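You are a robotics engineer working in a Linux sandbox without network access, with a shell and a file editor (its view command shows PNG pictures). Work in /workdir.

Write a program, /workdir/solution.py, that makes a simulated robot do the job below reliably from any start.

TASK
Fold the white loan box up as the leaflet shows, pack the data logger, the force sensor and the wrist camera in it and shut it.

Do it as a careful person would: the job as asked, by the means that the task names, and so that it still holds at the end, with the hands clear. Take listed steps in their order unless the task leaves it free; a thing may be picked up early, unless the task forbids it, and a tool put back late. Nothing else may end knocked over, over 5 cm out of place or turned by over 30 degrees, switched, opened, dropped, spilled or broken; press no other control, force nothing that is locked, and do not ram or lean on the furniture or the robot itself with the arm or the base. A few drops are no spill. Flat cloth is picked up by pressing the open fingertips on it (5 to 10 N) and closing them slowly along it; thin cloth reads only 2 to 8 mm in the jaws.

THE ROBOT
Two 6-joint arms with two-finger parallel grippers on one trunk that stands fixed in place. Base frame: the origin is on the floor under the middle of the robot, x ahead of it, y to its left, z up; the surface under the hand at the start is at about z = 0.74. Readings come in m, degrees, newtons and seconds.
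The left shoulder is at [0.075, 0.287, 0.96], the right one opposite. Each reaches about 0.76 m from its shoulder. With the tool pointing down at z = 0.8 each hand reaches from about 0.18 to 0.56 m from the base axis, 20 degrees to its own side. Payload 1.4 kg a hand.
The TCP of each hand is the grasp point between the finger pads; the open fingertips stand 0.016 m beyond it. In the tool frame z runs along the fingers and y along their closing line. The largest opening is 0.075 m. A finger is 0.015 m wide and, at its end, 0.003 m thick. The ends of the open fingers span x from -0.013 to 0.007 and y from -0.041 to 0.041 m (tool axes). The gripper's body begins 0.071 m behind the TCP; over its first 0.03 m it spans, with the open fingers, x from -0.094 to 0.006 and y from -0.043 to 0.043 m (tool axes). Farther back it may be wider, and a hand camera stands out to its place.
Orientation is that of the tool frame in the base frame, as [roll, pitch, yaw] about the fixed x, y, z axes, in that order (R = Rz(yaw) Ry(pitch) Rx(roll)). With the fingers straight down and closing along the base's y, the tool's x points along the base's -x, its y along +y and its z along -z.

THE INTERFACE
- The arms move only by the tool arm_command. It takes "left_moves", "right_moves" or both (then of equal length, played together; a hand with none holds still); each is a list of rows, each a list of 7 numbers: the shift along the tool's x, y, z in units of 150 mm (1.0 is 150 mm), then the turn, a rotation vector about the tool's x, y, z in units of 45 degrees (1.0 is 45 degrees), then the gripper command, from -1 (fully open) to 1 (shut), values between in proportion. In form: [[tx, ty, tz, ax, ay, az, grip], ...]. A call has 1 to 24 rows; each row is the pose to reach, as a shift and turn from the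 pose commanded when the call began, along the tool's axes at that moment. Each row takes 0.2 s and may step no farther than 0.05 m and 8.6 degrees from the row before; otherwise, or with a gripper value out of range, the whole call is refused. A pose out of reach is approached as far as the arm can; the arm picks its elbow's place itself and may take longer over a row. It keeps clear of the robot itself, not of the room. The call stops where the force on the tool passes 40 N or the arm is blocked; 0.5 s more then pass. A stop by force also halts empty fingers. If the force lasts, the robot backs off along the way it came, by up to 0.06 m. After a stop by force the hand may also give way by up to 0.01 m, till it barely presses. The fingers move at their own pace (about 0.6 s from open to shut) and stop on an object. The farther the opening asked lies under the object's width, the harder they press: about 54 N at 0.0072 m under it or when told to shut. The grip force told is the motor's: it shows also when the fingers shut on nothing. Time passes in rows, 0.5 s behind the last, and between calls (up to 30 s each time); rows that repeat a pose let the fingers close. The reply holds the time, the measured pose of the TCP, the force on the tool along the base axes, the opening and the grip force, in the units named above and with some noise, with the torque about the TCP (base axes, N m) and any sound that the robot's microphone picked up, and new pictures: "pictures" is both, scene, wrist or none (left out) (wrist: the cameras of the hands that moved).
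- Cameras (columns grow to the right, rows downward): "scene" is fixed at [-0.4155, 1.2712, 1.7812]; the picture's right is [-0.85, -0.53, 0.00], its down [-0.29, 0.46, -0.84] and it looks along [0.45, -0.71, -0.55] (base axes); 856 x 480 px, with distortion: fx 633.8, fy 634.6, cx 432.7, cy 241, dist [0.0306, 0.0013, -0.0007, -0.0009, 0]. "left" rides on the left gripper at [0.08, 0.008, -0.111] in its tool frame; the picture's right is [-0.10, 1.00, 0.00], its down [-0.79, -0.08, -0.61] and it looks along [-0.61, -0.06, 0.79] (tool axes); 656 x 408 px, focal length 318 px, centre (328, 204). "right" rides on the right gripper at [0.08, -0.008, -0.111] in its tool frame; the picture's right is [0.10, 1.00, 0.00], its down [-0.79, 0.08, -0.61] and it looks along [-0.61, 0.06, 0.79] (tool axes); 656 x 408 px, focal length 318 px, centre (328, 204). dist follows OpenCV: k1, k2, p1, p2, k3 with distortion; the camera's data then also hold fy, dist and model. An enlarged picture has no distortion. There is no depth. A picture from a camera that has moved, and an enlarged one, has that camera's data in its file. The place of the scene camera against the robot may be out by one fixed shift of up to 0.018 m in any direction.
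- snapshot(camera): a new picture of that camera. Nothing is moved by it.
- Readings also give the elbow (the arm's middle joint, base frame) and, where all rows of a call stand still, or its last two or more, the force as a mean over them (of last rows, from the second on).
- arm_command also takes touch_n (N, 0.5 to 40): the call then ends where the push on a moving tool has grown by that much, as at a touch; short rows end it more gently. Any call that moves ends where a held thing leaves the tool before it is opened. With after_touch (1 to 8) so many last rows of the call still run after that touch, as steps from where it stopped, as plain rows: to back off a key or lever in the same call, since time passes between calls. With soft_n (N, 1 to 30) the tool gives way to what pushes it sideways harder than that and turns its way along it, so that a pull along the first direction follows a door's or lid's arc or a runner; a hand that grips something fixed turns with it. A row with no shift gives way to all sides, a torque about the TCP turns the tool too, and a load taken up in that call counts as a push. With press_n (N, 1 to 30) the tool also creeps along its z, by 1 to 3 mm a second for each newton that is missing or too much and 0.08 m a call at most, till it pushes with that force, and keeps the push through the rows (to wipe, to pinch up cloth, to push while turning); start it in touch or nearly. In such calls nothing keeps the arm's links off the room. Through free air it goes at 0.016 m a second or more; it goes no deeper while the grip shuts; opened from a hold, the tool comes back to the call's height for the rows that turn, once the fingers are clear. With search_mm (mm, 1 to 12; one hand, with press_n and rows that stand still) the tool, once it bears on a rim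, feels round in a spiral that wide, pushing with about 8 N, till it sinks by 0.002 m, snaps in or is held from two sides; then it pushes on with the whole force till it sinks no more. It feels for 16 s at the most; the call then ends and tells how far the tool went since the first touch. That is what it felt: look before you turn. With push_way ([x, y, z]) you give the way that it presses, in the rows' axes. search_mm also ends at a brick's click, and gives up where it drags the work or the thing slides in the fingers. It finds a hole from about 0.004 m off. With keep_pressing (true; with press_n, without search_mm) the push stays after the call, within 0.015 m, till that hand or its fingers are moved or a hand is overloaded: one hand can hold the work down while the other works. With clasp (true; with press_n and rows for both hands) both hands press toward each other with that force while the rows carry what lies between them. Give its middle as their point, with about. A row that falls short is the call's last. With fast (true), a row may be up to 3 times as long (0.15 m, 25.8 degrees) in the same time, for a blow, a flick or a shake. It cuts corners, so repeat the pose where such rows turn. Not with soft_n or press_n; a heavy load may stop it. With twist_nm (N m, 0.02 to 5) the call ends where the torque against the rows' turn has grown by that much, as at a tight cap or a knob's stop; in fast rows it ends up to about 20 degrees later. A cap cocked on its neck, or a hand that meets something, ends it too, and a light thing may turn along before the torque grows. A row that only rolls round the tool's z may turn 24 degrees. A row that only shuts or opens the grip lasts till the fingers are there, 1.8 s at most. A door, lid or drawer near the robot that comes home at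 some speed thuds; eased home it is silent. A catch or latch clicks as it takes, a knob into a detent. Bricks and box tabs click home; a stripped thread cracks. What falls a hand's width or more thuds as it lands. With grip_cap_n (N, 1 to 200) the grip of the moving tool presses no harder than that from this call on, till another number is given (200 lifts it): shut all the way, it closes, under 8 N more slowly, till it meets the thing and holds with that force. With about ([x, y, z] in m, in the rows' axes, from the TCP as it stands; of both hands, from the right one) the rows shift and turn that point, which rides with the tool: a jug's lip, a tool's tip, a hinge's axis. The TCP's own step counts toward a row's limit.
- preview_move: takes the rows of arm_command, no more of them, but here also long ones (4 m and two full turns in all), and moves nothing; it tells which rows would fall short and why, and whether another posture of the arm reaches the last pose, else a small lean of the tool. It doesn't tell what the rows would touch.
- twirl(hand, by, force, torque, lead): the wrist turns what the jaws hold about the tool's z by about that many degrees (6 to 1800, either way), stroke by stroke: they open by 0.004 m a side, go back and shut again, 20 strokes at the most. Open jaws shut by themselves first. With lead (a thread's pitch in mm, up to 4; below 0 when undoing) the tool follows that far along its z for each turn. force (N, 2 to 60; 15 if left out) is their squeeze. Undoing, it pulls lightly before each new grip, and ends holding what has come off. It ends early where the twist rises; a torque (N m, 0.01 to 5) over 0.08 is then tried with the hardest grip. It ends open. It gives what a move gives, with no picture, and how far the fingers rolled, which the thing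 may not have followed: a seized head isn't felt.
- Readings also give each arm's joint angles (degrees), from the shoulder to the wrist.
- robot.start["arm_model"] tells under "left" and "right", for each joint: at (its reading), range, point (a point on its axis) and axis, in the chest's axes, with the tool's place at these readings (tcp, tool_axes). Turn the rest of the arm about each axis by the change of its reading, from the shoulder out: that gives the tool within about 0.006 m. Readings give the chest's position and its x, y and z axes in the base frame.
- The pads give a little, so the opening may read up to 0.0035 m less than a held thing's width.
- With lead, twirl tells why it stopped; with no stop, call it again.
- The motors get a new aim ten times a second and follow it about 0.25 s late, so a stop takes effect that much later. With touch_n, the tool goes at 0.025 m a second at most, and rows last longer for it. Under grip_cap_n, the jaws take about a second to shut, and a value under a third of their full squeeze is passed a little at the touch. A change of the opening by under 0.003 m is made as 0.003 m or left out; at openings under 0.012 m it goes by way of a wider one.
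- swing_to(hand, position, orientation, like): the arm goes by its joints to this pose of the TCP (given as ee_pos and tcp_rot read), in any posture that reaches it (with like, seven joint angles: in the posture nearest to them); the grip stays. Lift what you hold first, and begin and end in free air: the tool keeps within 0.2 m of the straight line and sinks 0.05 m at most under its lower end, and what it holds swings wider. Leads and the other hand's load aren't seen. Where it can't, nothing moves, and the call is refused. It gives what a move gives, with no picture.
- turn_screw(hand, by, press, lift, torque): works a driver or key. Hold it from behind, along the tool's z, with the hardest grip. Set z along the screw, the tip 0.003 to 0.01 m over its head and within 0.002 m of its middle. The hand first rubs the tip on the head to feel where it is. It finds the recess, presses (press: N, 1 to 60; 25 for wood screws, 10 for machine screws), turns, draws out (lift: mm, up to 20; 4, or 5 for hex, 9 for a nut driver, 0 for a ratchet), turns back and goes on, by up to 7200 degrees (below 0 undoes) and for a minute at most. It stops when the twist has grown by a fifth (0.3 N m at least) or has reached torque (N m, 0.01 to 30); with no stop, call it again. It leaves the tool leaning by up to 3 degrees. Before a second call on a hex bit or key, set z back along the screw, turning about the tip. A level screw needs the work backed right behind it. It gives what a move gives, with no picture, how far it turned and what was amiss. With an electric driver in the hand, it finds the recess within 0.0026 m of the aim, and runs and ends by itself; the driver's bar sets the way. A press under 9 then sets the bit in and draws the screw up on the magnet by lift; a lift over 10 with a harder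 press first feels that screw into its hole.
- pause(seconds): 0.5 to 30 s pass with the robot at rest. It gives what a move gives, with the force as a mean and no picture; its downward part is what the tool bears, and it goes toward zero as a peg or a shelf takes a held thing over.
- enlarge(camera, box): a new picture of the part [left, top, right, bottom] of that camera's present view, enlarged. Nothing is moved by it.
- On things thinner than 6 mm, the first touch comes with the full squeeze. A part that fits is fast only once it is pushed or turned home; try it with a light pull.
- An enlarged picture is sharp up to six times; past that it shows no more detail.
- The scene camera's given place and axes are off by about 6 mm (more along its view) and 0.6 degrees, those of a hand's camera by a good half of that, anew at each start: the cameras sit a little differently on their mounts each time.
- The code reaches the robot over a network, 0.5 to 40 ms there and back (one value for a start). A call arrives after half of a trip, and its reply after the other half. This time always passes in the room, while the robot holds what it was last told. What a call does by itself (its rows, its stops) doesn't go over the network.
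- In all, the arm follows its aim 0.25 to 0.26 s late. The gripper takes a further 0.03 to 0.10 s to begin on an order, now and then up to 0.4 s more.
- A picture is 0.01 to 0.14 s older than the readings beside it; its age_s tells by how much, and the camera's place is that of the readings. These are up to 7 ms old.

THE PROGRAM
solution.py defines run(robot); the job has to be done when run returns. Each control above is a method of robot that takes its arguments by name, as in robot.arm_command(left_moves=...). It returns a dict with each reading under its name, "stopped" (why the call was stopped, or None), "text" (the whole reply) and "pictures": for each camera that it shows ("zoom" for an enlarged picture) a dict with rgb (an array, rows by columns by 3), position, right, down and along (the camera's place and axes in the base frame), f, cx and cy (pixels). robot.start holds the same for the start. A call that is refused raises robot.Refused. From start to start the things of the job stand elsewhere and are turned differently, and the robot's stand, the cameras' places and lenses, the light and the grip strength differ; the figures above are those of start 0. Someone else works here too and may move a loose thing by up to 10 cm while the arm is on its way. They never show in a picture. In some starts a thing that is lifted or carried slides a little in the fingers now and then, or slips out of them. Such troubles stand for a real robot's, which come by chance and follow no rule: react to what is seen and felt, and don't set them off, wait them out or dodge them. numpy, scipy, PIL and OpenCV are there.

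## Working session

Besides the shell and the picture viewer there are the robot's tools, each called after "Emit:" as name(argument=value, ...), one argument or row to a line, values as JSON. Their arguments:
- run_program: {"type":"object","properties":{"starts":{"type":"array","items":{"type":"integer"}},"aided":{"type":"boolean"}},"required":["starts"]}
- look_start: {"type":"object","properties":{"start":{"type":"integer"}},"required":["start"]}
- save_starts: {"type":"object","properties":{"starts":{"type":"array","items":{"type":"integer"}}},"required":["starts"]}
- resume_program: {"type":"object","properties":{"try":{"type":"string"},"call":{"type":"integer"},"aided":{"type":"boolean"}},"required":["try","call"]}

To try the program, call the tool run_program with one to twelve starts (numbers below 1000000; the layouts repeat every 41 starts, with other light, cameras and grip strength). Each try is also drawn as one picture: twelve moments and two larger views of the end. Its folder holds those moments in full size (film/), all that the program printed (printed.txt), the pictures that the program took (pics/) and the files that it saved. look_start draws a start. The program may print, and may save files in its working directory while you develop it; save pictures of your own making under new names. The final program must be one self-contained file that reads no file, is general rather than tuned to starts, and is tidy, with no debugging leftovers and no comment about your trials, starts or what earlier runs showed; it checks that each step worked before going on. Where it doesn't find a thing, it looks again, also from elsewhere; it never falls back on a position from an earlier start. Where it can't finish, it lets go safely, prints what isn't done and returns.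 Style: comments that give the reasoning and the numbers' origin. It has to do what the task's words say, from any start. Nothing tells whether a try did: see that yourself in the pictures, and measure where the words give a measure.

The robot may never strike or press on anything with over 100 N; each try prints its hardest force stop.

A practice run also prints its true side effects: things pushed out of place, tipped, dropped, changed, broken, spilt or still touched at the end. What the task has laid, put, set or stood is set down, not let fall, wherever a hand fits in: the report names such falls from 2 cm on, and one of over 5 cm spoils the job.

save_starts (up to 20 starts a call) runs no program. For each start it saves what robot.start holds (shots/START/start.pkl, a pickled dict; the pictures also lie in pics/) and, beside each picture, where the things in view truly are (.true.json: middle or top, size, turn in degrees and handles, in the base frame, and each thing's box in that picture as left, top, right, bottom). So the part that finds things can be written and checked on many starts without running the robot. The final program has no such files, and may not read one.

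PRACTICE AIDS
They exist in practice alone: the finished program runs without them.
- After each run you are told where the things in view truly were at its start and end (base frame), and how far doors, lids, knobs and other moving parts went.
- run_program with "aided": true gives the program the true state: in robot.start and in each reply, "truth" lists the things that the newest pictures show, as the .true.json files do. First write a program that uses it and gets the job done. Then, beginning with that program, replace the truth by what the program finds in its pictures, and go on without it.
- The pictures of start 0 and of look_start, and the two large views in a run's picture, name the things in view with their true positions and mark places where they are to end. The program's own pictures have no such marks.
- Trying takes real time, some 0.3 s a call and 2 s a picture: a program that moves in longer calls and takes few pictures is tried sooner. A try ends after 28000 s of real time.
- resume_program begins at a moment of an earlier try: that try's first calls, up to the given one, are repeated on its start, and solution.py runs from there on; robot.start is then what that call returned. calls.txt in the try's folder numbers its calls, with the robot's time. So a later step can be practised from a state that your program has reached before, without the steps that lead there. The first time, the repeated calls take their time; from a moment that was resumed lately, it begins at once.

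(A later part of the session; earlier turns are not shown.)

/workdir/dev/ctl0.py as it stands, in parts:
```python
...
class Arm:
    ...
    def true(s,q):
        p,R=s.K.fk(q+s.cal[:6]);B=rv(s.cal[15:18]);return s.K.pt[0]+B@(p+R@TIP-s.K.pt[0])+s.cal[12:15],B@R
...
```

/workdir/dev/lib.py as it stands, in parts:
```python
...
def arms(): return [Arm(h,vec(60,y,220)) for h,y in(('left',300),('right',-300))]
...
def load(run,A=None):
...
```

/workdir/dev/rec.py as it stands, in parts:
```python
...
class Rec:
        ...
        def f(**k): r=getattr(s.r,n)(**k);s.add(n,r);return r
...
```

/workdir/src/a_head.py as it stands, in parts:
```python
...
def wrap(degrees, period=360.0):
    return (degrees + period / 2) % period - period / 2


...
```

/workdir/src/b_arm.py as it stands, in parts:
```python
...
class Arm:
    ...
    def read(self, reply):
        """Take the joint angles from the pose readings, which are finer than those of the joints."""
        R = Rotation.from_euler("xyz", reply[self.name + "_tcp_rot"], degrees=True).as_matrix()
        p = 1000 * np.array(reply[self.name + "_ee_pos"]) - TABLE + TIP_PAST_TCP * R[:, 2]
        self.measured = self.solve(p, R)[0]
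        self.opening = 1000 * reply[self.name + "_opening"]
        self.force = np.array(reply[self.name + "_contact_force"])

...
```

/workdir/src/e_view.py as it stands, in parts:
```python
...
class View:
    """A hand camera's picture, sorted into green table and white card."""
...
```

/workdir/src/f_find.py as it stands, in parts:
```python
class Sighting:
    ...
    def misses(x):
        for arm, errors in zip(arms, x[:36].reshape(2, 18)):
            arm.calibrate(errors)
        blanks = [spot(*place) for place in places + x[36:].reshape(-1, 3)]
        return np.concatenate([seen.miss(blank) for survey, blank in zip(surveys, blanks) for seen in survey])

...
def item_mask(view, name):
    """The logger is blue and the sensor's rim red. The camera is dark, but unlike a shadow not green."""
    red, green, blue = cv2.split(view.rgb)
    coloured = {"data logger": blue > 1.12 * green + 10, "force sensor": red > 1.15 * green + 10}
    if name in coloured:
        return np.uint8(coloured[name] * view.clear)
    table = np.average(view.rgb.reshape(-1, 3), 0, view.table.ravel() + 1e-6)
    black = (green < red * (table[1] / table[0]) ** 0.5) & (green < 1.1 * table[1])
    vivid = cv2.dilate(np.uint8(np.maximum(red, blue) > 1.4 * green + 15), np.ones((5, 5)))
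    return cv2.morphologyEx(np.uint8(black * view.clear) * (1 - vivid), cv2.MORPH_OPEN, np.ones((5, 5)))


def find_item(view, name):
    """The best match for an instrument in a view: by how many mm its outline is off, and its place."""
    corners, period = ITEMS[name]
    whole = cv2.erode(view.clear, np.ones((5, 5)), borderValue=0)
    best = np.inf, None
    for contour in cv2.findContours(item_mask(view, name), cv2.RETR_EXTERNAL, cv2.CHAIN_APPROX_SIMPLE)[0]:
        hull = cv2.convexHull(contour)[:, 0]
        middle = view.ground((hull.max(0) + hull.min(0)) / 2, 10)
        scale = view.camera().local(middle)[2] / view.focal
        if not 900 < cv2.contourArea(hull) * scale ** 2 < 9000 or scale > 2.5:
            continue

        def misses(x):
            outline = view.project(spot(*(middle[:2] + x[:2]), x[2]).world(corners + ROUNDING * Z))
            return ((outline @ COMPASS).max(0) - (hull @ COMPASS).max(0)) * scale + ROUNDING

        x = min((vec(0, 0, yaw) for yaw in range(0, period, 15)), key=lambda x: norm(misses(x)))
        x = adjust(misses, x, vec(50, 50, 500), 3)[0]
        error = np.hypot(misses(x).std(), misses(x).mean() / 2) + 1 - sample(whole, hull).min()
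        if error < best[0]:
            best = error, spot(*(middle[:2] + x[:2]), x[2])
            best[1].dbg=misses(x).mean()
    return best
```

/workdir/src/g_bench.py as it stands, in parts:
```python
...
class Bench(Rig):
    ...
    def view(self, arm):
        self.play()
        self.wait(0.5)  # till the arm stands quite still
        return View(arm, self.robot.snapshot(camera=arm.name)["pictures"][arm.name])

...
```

View /tmp/m.png

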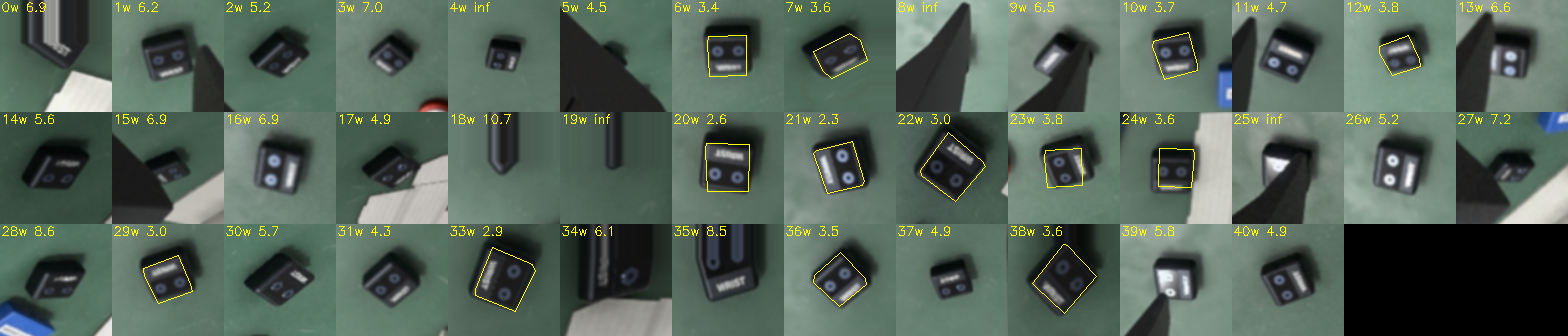

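```bash
cd /workdir && cat > dev/t5.py <<'E'
exec(open('/workdir/dev/lib.py').read())
D=[];N=[]
for i in range(41):
    st=pickle.load(open('/workdir/shots/%d/start.pkl'%i,'rb'));a=arms()[1];a.read(st);v=View(a,st['pictures']['right'])
    j=json.load(open(glob.glob('/workdir/shots/%d/**/*right*.true.json'%i,recursive=True)[0]));j=j if isinstance(j,list) else j.get('things',j);j={t['name']:t for t in j if t.get('box')}
    if 'wrist camera' not in j:N.append(v)
    elif i not in(0,5,8,9,13,15,18,19,25,27,34,35,39): D.append((v,j['wrist camera']['yaw']))
for k1,k2,k3 in((.3,.75,0),(.3,1.1,0),(.4,1.1,0),(.5,1.1,0),(.2,1.1,.3),(.1,1.1,.5),(.25,1.1,.4),(.25,1.3,.4),(.3,1.1,.3)):
    def item_mask(view,name):
        red, green, blue = cv2.split(view.rgb)
        table = np.average(view.rgb.reshape(-1, 3), 0, view.table.ravel() + 1e-6)
        black = (green - red < (k1+k3*green/table[1])*(table[1] - table[0])) & (green < k2 * table[1])
        vivid = cv2.dilate(np.uint8(np.maximum(red, blue) > 1.5 * green + 20), np.ones((5, 5)))
        m=np.uint8(black * view.clear) * (1 - vivid)
        cv2.drawContours(m,cv2.findContours(m,cv2.RETR_EXTERNAL,cv2.CHAIN_APPROX_SIMPLE)[0],-1,1,-1)
        return cv2.morphologyEx(m, cv2.MORPH_OPEN, np.ones((4, 4)))
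    r=[(e,f.dbg,abs(wrap(f.yaw-y,90))) if f else (9,9,45) for v,y in D for e,f in[find_item(v,'wrist camera')]]
    print(k1,k2,k3,np.median(r,0),np.percentile(r,90,0),np.max(r,0),np.sort([find_item(v,'wrist camera')[0] for v in N])[:2])
E
python3 dev/t5.py
```

```text
0.3 0.75 0 [2.4 2.2 8. ] [ 3.9  4.4 17.5] [ 7.7  5.8 31.6] [18.1]
0.3 1.1 0 [2.2 2.1 5.9] [ 3.2  3.5 13.5] [ 9.  9. 45.] [20.2]
0.4 1.1 0 [1.9 0.6 5.8] [2.6 2.3 9.6] [ 9.  9. 45.] [20.2]
0.5 1.1 0 [ 2.  -0.6  6.1] [2.8 1.  8.5] [ 9.  9. 45.] [20.9]
0.2 1.1 0.3 [2.5 2.9 5.9] [ 3.7  3.9 14.2] [ 9.  9. 45.] [20.2]
0.1 1.1 0.5 [3.1 3.9 4.1] [ 4.3  5.5 20.2] [ 9.  9. 45.] [18.8]
0.25 1.1 0.4 [2.1 0.3 7.1] [ 2.8  1.6 19.5] [ 9.  9. 45.] [20.2]
0.25 1.3 0.4 [2.2 0.3 6.7] [ 3.   1.6 16.8] [ 7.1  6.  37. ] [16.8]
0.3 1.1 0.3 [ 1.9 -0.1  6.5] [ 2.8  1.9 10.1] [ 9.  9. 45.] [20.9]
```

```bash
cd /workdir && python3 - <<'E'
s=open('src/f_find.py').read()
a=s.index("    black = (green < red");b=s.index("def find_item")
s=s[:a]+'''    black = (green - red < 0.45 * (table[1] - table[0])) & (green < 1.15 * table[1])
    vivid = cv2.dilate(np.uint8(np.maximum(red, blue) > 1.5 * green + 20), np.ones((5, 5)))
    mask = np.uint8(black * view.clear) * (1 - vivid)
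    cv2.drawContours(mask, outlines(mask), -1, 1, -1)  # fills in its white label
    return cv2.morphologyEx(mask, cv2.MORPH_OPEN, np.ones((3, 3)))


'''+s[b:]
s=s.replace("def item_mask(","def outlines(mask):\n    return cv2.findContours(mask, cv2.RETR_EXTERNAL, cv2.CHAIN_APPROX_SIMPLE)[0]\n\n\ndef item_mask(")
s=s.replace("cv2.findContours(item_mask(view, name), cv2.RETR_EXTERNAL, cv2.CHAIN_APPROX_SIMPLE)[0]","outlines(item_mask(view, name))")
s=s.replace("            best[1].dbg=misses(x).mean()\n","")
open('src/f_find.py','w').write(s)
E
cat dev/e13.py; grep -h -A1 "drag" runs/0[345]*/printed.txt | cut -c1-170 | head -24; echo; cut -c1-150 runs/045*/printed.txt | head -40
```

```text
def main(b,L,R):
    drag(b,[(L,(0,150),stance(180)),(R,(0,-110),stance(180))],Frame(388,80,0))
    rise(L);b.play()
    press(b,R,115,-45,stance(200,-20,-25),14);b.say('hold',R)
    lift(b,L,(86.5,40,0),-X,222.2,90,36);b.zoom()
    L.to((-60,60,150),stance(90));above(L,(0,160,0),stance(90),0,150);rise(R,60);b.play();b.look();b.say('free')
    press(b,R,-5,-55,stance(230,-10,-25),14)
    poke(b,L,(86.5,45,0),X,49.2,stance(90));b.zoom();rise(R);b.play()
dragged t39 l[12 80 2] e[12 15 -0] F[ 0 4 10] |[-13 -22 1] 5/0
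[392.  95.   0.]
--
dragged t47 l[15 71 1] e[15 6 -1] F[4 2 8] |[-6 -6 1] 3/0
[387.  89.   0.]
--
drag t42 l[ -2 141 1] e[-2 -9 -1] F[3 2 8] r[ -10 -119 1] e[-10 -9 -1] F[ 3 4 10] |[-39 -36 2] 0/0
drag t44 l[ 3 161 1] e[ 3 11 -1] F[-0 -2 8] r[ 13 -101 2] e[13 9 -0] F[-2 -3 7] |[-27 -24 2] 3/0
drag t46 l[ -5 136 1] e[ -5 -14 -1] F[3 3 6] r[ -18 -122 0] e[-18 -12 -2] F[ 4 2 10] |[-46 -40 1] -1/0
[360.  71.   0.] -1.0
--
drag t57 l[-21 145 1] e[-21 -5 -1] F[-6 -2 11] r[ -27 -120 0] e[-27 -10 -2] F[-7 -2 11] |[3 1 1] -1/0
drag t60 l[ -7 149 1] e[-7 -1 -1] F[-3 -1 10] r[ -11 -117 2] e[-11 -7 -0] F[-3 -1 8] |[16 4 2] -1/0
drag t62 l[ 3 151 1] e[ 3 1 -1] F[-4 -1 9] r[ -2 -113 2] e[-2 -3 -0] F[-2 -1 9] |[25 6 2] -1/0
[385.  77.   0.] -1.0

hold t74 r[107 -57 -2] e[-8 -2 -4] F[-1 -1 19] |[-0 1 2] 0/0
seat t86 l[-97 45 5] e[0 0 0] F[-2 -1 6] |[1 1 2] -1/0
at 54 t89 l[-10 41 166] e[-3 -1 -5] F[-6 -1 2] |[33 1 71] 1/49 bw=9 fw=3 ls=7 rfe=2 rs=47
at 18 t97 l[-69 40 68] e[17 -2 1] F[ 2 0 -1] |[2 5 4] -2/2 bw=0 fw=0 ls=0 rfe=1 rs=2
rest t100 |[2 5 2] -2/0 rs=10
free t102 |[0 0 2] -2/0 rlw=1
seat t111 l[96 51 7] e[-2 1 1] F[ 8 0 -1] |[1 0 1] -2/0
at 29 4.0 t113 l[96 52 19] e[-0 2 -2] F[ 8 1 -2] |[0 0 1] -2/0 rs=26
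at 49 4.0 t114 l[92 54 28] e[ 1 4 -4] F[ 8 1 -3] |[-1 1 1] -1/0 rs=40
at 70 4.0 t115 l[87 56 37] e[ 3 6 -2] F[ 8 1 -1] |[-2 2 1] 0/0 rs=57
gripped 1.9 t118 l[84 55 43] e[0 0 0] F[ 1 -0 0] |[-3 2 2] 0/0 rs=89
rolled t122 l[52 54 31] e[ 0 -1 3] F[-1 1 6] |[0 0 3] -2/1 bw=1 lbe=1 rbe=-3 rfe=-2 rs=138
tipped t142 l[-48 51 176] e[ 0 -4 4] F[ 5 -5 -2] |[-56 0 81] -4/58 bw=2 fw=2 l=12 lfe=3 ls=56 rbe=-1 rfe=-1 rs=92
back t157 |[-11 1 2] 0/0 bw=0 fw=1 l=0 lfe=1 ls=23 rs=82
seat t170 l[-94 51 7] e[3 1 1] F[-7 1 3] |[0 0 1] -1/0 llw=5 ls=24
at 38 4.0 t171 l[-92 51 14] e[ 2 1 -1] F[-4 1 -0] |[1 0 1] -1/0 ls=35
at 54 4.0 t172 l[-90 50 21] e[-1 0 -2] F[-5 -0 -2] |[1 0 1] -1/0 ls=48
at 70 4.0 t173 l[-83 50 28] e[ 1 0 -0] F[-6 0 1] |[ 2 -1 1] -1/0 ls=66
gripped 1.9 t176 l[-85 48 29] e[0 0 0] F[ 1 0 -1] |[ 2 -1 2] -1/0 ls=89
rolled t180 l[-54 46 21] e[11 -2 2] F[ 0 -0 6] |[13 -2 3] 0/1 bw=1 fw=0 lbe=-1 lfe=-1 ls=136
back t192 |[-6 2 2] -1/0 bw=0 ls=80
ear 2.2 t204 r[ 67 -112 16] e[0 0 0] F[ 5 4 -3] |[0 0 5] -1/0 bw=-4 l=4 rfe=29 rs=90
twisted t208 r[ 43 -57 17] e[-23 -12 1] F[1 2 2] |[-9 2 2] -6/1 bw=-2 fw=1 l=2 rfe=123 rs=80
free t219 |[-9 2 2] -7/0 bw=0 fw=0 l=0 rfe=72 rs=78
ear 1.9 t223 r[ -72 -111 27] e[0 0 0] F[-3 -1 1] |[-4 -1 3] -8/1 bw=1 lfe=31 ls=90
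twisted t228 r[-69 -48 26] e[-3 2 -1] F[-1 0 3] |[-4 -1 3] -8/1 bw=-4 fw=1 l=3 lfe=142 ls=89
free t238 |[-4 -1 2] -8/0 bw=-1 l=1 lfe=84 ls=81
ear 1.9 t250 l[ 71 107 22] e[0 0 0] F[ 3 -1 0] |[-1 1 3] -7/0 fw=-1 l=0 rbe=29 rs=89 wt=1
twisted t254 l[49 65 23] e[-20 14 2] F[ 1 2 -0] |[-11 -5 3] -1/1 bw=1 fw=-4 iw=1 rbe=123 rs=78 wt=3
free t264 |[-12 -6 2] 0/0 bw=0 fw=0 ls=80 rbe=72 rs=75 wt=0
ear 1.9 t270 l[-73 110 27] e[0 0 0] F[-3 -0 1] |[-2 1 3] 0/1 bw=-1 fw=1 lbe=30 ls=90
twisted t274 l[-69 55 26] e[-2 4 -1] F[ 1 0 -0] |[-2 1 2] 0/0 bw=0 fw=0 lbe=142
free t284 |[-2 1 2] 0/0 lbe=84 ls=81
```

```bash
cd /workdir && cut -c1-175 runs/056*/printed.txt; echo; cut -c1-175 runs/059*/printed.txt; echo; cut -c1-170 runs/047*/printed.txt
```

```text
  !! ['taken']
  !! ['heard: click, click']
  SOUND heard: click, click
tilt 11.2 t388 r[ 2 -64 16] e[ 5 32 0] F[-1 -4 9] |[ 6 14 2] 4/1 bw=1 fw=90 iw=101 lbe=83 lfe=90 llw=5 ls=89 rbe=82 rfe=90 rlw=1 rs=89 wt=80
unload t388 r[ 1 -65 19] e[ 3 31 4] F[-0 0 6] |[ 5 14 4] 3/2 bw=2
open t389 r[ 1 -89 17] e[4 7 2] F[0 0 1] |[ 5 -6 3] 3/1 bw=-3 iw=100 wt=79
top pressed t397 r[ -2 -77 50] e[-2 -1 -2] F[-0 -1 13] |[0 0 2] 3/1
top pressed t399 r[ -5 -77 46] e[-5 -1 -6] F[ 1 1 24] |[0 0 2] 3/1 iw=95 wt=84
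free t401 |[0 0 2] 3/1 fw=89
front held 8.7 t406 r[ -2 -80 15] e[0 0 0] F[ 1 -0 3] |[-0 -4 2] 3/1 bw=-2 fw=90 iw=96
rolled t409 r[ 35 -81 95] e[ 7 -1 -5] F[-4 -2 -0] |[27 -4 82] 0/38 bw=-4 iw=97 l=4
wing at [-41. 203. 127.] [-41.9 222.  131.6]
gripped 2.2 t411 l[-44 221 148] e[ 2 -1 1] F[-3 -1 -0] |[ 24 -10 84] -1/39 bw=-3 l=3 llw=35
down t414 l[-84 225 22] e[-2 3 1] F[-2 -0 5] r[ -3 -82 16] e[-2 -2 1] F[ 1 -1 2] |[-1 -6 2] 0/0 bw=-1 l=1 llw=90
rolled t419 l[-65 225 15] e[ 3 -0 3] F[-0 0 4] |[-1 -5 2] 0/1 bw=-3 fw=89 iw=96 l=2 llw=145 wt=83
back t430 |[-12 -2 3] 0/1 bw=-4 fw=90 l=3 llw=86
front held 8.7 t437 r[ -3 -77 15] e[0 0 0] F[-1 0 3] |[0 0 3] 0/1 iw=98
rolled t440 r[ 2 -81 78] e[-11 -4 -9] F[ 2 1 -1] |[15 -4 71] 1/52 bw=-3 l=4
wing at [ 62. 205. 134.] [ 73.3 222.  139.8]
gripped 2.2 t442 l[ 73 220 156] e[-0 -2 0] F[3 1 0] |[22 -5 74] 2/53 bw=-4 l=3 rlw=36
down t445 l[ 78 225 23] e[-4 3 2] F[-1 2 6] r[ -2 -78 16] e[ 1 -1 1] F[-3 -2 2] |[-1 0 3] 1/1 bw=-3 l=2 rlw=88
rolled t450 l[ 64 225 18] e[ 3 -0 4] F[0 1 4] |[ 5 -1 3] 0/1 bw=-4 iw=97 l=3 rlw=145 wt=82
back t462 |[17 -4 3] 2/1 l=4 rlw=86
front held 8.7 t468 r[ -3 -78 16] e[0 0 0] F[ 0 -0 4] |[-0 -1 3] 2/1 iw=99
pitched t472 r[ -3 -90 18] e[-1 -5 -4] F[ 3 1 -3] |[ -2 -14 35] 0/23 wt=81
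flap at [ -4. 249. 141.] [-35.  254.1 150.7]
gripped 1.9 t475 l[-36 262 165] e[-1 -1 1] F[2 2 0] |[ -1 -14 35] 1/23 l=6 lf=30
down t478 l[-36 279 29] e[-1 -5 8] F[-4 1 22] r[ -4 -82 16] e[-2 -4 0] F[-2 -3 0] |[-1 -6 3] 0/1 l=2 lf=87
rolled t479 l[-36 271 29] e[ 0 -1 1] F[-1 0 6] |[-1 -6 2] 0/1 lf=102 wt=82
raised t491 l[-33 120 215] e[ 2 1 -4] F[-1 2 -2] r[ -5 -80 16] e[-3 -2 0] F[-4 -2 1] |[-2 -4 2] 0/1 l=27 lbe=86 lf=45
let go t500 l[-32 118 253] e[ 3 0 -1] F[ 0 0 -2] |[-2 -3 2] 0/0 bw=17 l=5 lbe=84 lf=46
free t506 |[-2 -3 1] 0/0 lf=53 wt=80
data logger t518 r[-42 28 6] e[-7 0 -2] F[ 0 -0 3] |[0 0 1] 0/0 l=6
wrist camera t534 r[-49 -30 6] e[-4 -0 -2] F[ 0 -1 3] |[0 0 1] 0/0
force sensor t548 r[ 29 -10 5] e[-6 0 -3] F[0 0 3] |[0 0 1] 0/0

  !! ['2.37 times; it has an f, cx and cy of its own']
under t559 l[ -5 253 13] e[-5 -2 -2] F[ 1 2 -2] r[ -2 -70 47] e[-2 -2 -3] F[ 1 -1 12] |[0 0 1] 0/0 bw=17 fw=90 iw=99 l=6 lbe=84 lf=53 llw=86 ls=89 rbe=82 rlw=86 rs=89 wt=80
T150 t569 l[-4 57 59] e[-4 -2 -1] F[-1 1 1] |[0 0 1] 0/0 bw=90 l=57 lbe=90 llw=87 rbe=90 rlw=87
at flap t575 r[ -1 -74 122] e[-1 -0 -2] F[2 0 2] |[ 0 -1 1] 0/0 l=58
folded t578 r[ -4 -56 86] e[-4 -1 -4] F[-3 -3 1] l[-3 60 55] e[-3 1 -4] F[-1 2 -1] |[0 0 1] 0/0 bw=84 l=69 lbe=89 lf=104 rbe=89
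entered t580 r[ -6 -62 48] e[-6 0 -4] F[ 1 -2 2] l[-2 56 48] e[-2 1 -2] F[-1 -0 2] |[0 0 1] 0/0 bw=86 l=82 lf=106
off t583 r[ -0 -92 53] e[-0 0 -2] F[ 2 0 -1] l[-3 56 44] e[-3 2 -5] F[-1 2 3] |[-1 0 1] 1/0 bw=87 l=86 lf=91 llw=88
down t584 l[-3 55 40] e[-3 1 -4] F[-1 1 4] |[-1 0 1] 1/0 bw=88 l=92 lbe=91 lf=88 rbe=91 rlw=88
pressed t588 r[ -4 -62 43] e[ -4 -4 -11] F[ 0 -0 7] |[-1 0 1] 1/0 bw=89 l=94 lf=86 ls=90
pressed t590 r[ -6 -63 40] e[ -6 -5 -14] F[ 2 2 18] |[-1 0 1] 1/0 bw=88
free t605 |[-1 0 1] 1/0 l=95 lbe=90 lf=85 rbe=90 rs=90
later t616 |[-1 0 1] 1/0
later t646 |[-1 0 1] 1/0

lifted t351 l[86 51 61] e[-1 3 -4] F[-1 -1 -2] |[ 0 0 30] 4/12 bw=-3 fw=1 iw=1 l=5 lbe=83 lfe=84 ls=81 rbe=82 rfe=83 rlw=1 rs=78 wt=1
down t356 l[84 49 15] e[-3 1 -4] F[-0 2 17] r[ -1 -164 7] e[-1 -1 -3] F[ 1 -0 -1] |[-2 -1 2] 3/0 bw=0 fw=10 iw=4 l=4 rs=89 wt=5
wall 45 t358 r[ -1 -142 63] e[-1 3 4] F[-0 -2 -2] |[-2 -1 3] 3/1 fw=39 iw=7 rfe=86 rs=90 wt=8
wall 90 t361 r[ -2 -95 74] e[-2 5 4] F[-2 -2 1] |[-2 -1 1] 3/0 fw=84 iw=6 lfe=88 ls=80 rfe=89 rs=89
roll 30 7 t362 r[ -3 -76 71] e[-3 7 3] F[-1 -4 3] |[-2 -1 1] 3/0 fw=91 iw=13 lfe=92 rfe=90 wt=16
roll 60 8 t363 r[ -2 -64 60] e[-2 6 1] F[-1 -2 6] |[-2 -1 1] 3/0 fw=90 iw=14 lfe=96 wt=39
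roll 90 9 t364 r[ -3 -61 49] e[-3 5 3] F[-2 -4 9] |[-2 -1 1] 3/0 iw=21 lfe=97 ls=82 wt=52
roll 120 8 t365 r[ -2 -62 35] e[-2 6 -2] F[-2 -3 6] |[-2 -1 1] 3/0 lfe=94 ls=89 rfe=91 wt=87
deep t367 r[ -4 -68 -0] e[-4 4 -9] F[-3 -3 11] |[-2 -1 1] 3/0 iw=63 lfe=91 ls=90 rfe=90 rs=90 wt=94
deep 14 t367 r[ -4 -68 -0] e[-4 4 -9] F[-3 -3 11] |[-2 -1 1] 3/0
squeezed 8.4 t369 r[ -1 -79 3] e[-1 -1 -6] F[5 4 1] |[-2 -1 1] 3/0 iw=109 lfe=90 ls=88 rs=89 wt=72
open t374 r[ 0 -80 5] e[ 0 -2 -4] F[ 2 1 -1] |[-2 -1 2] 3/0 iw=108 wt=70
free t376 |[-2 -1 2] 3/1 bw=-3
```

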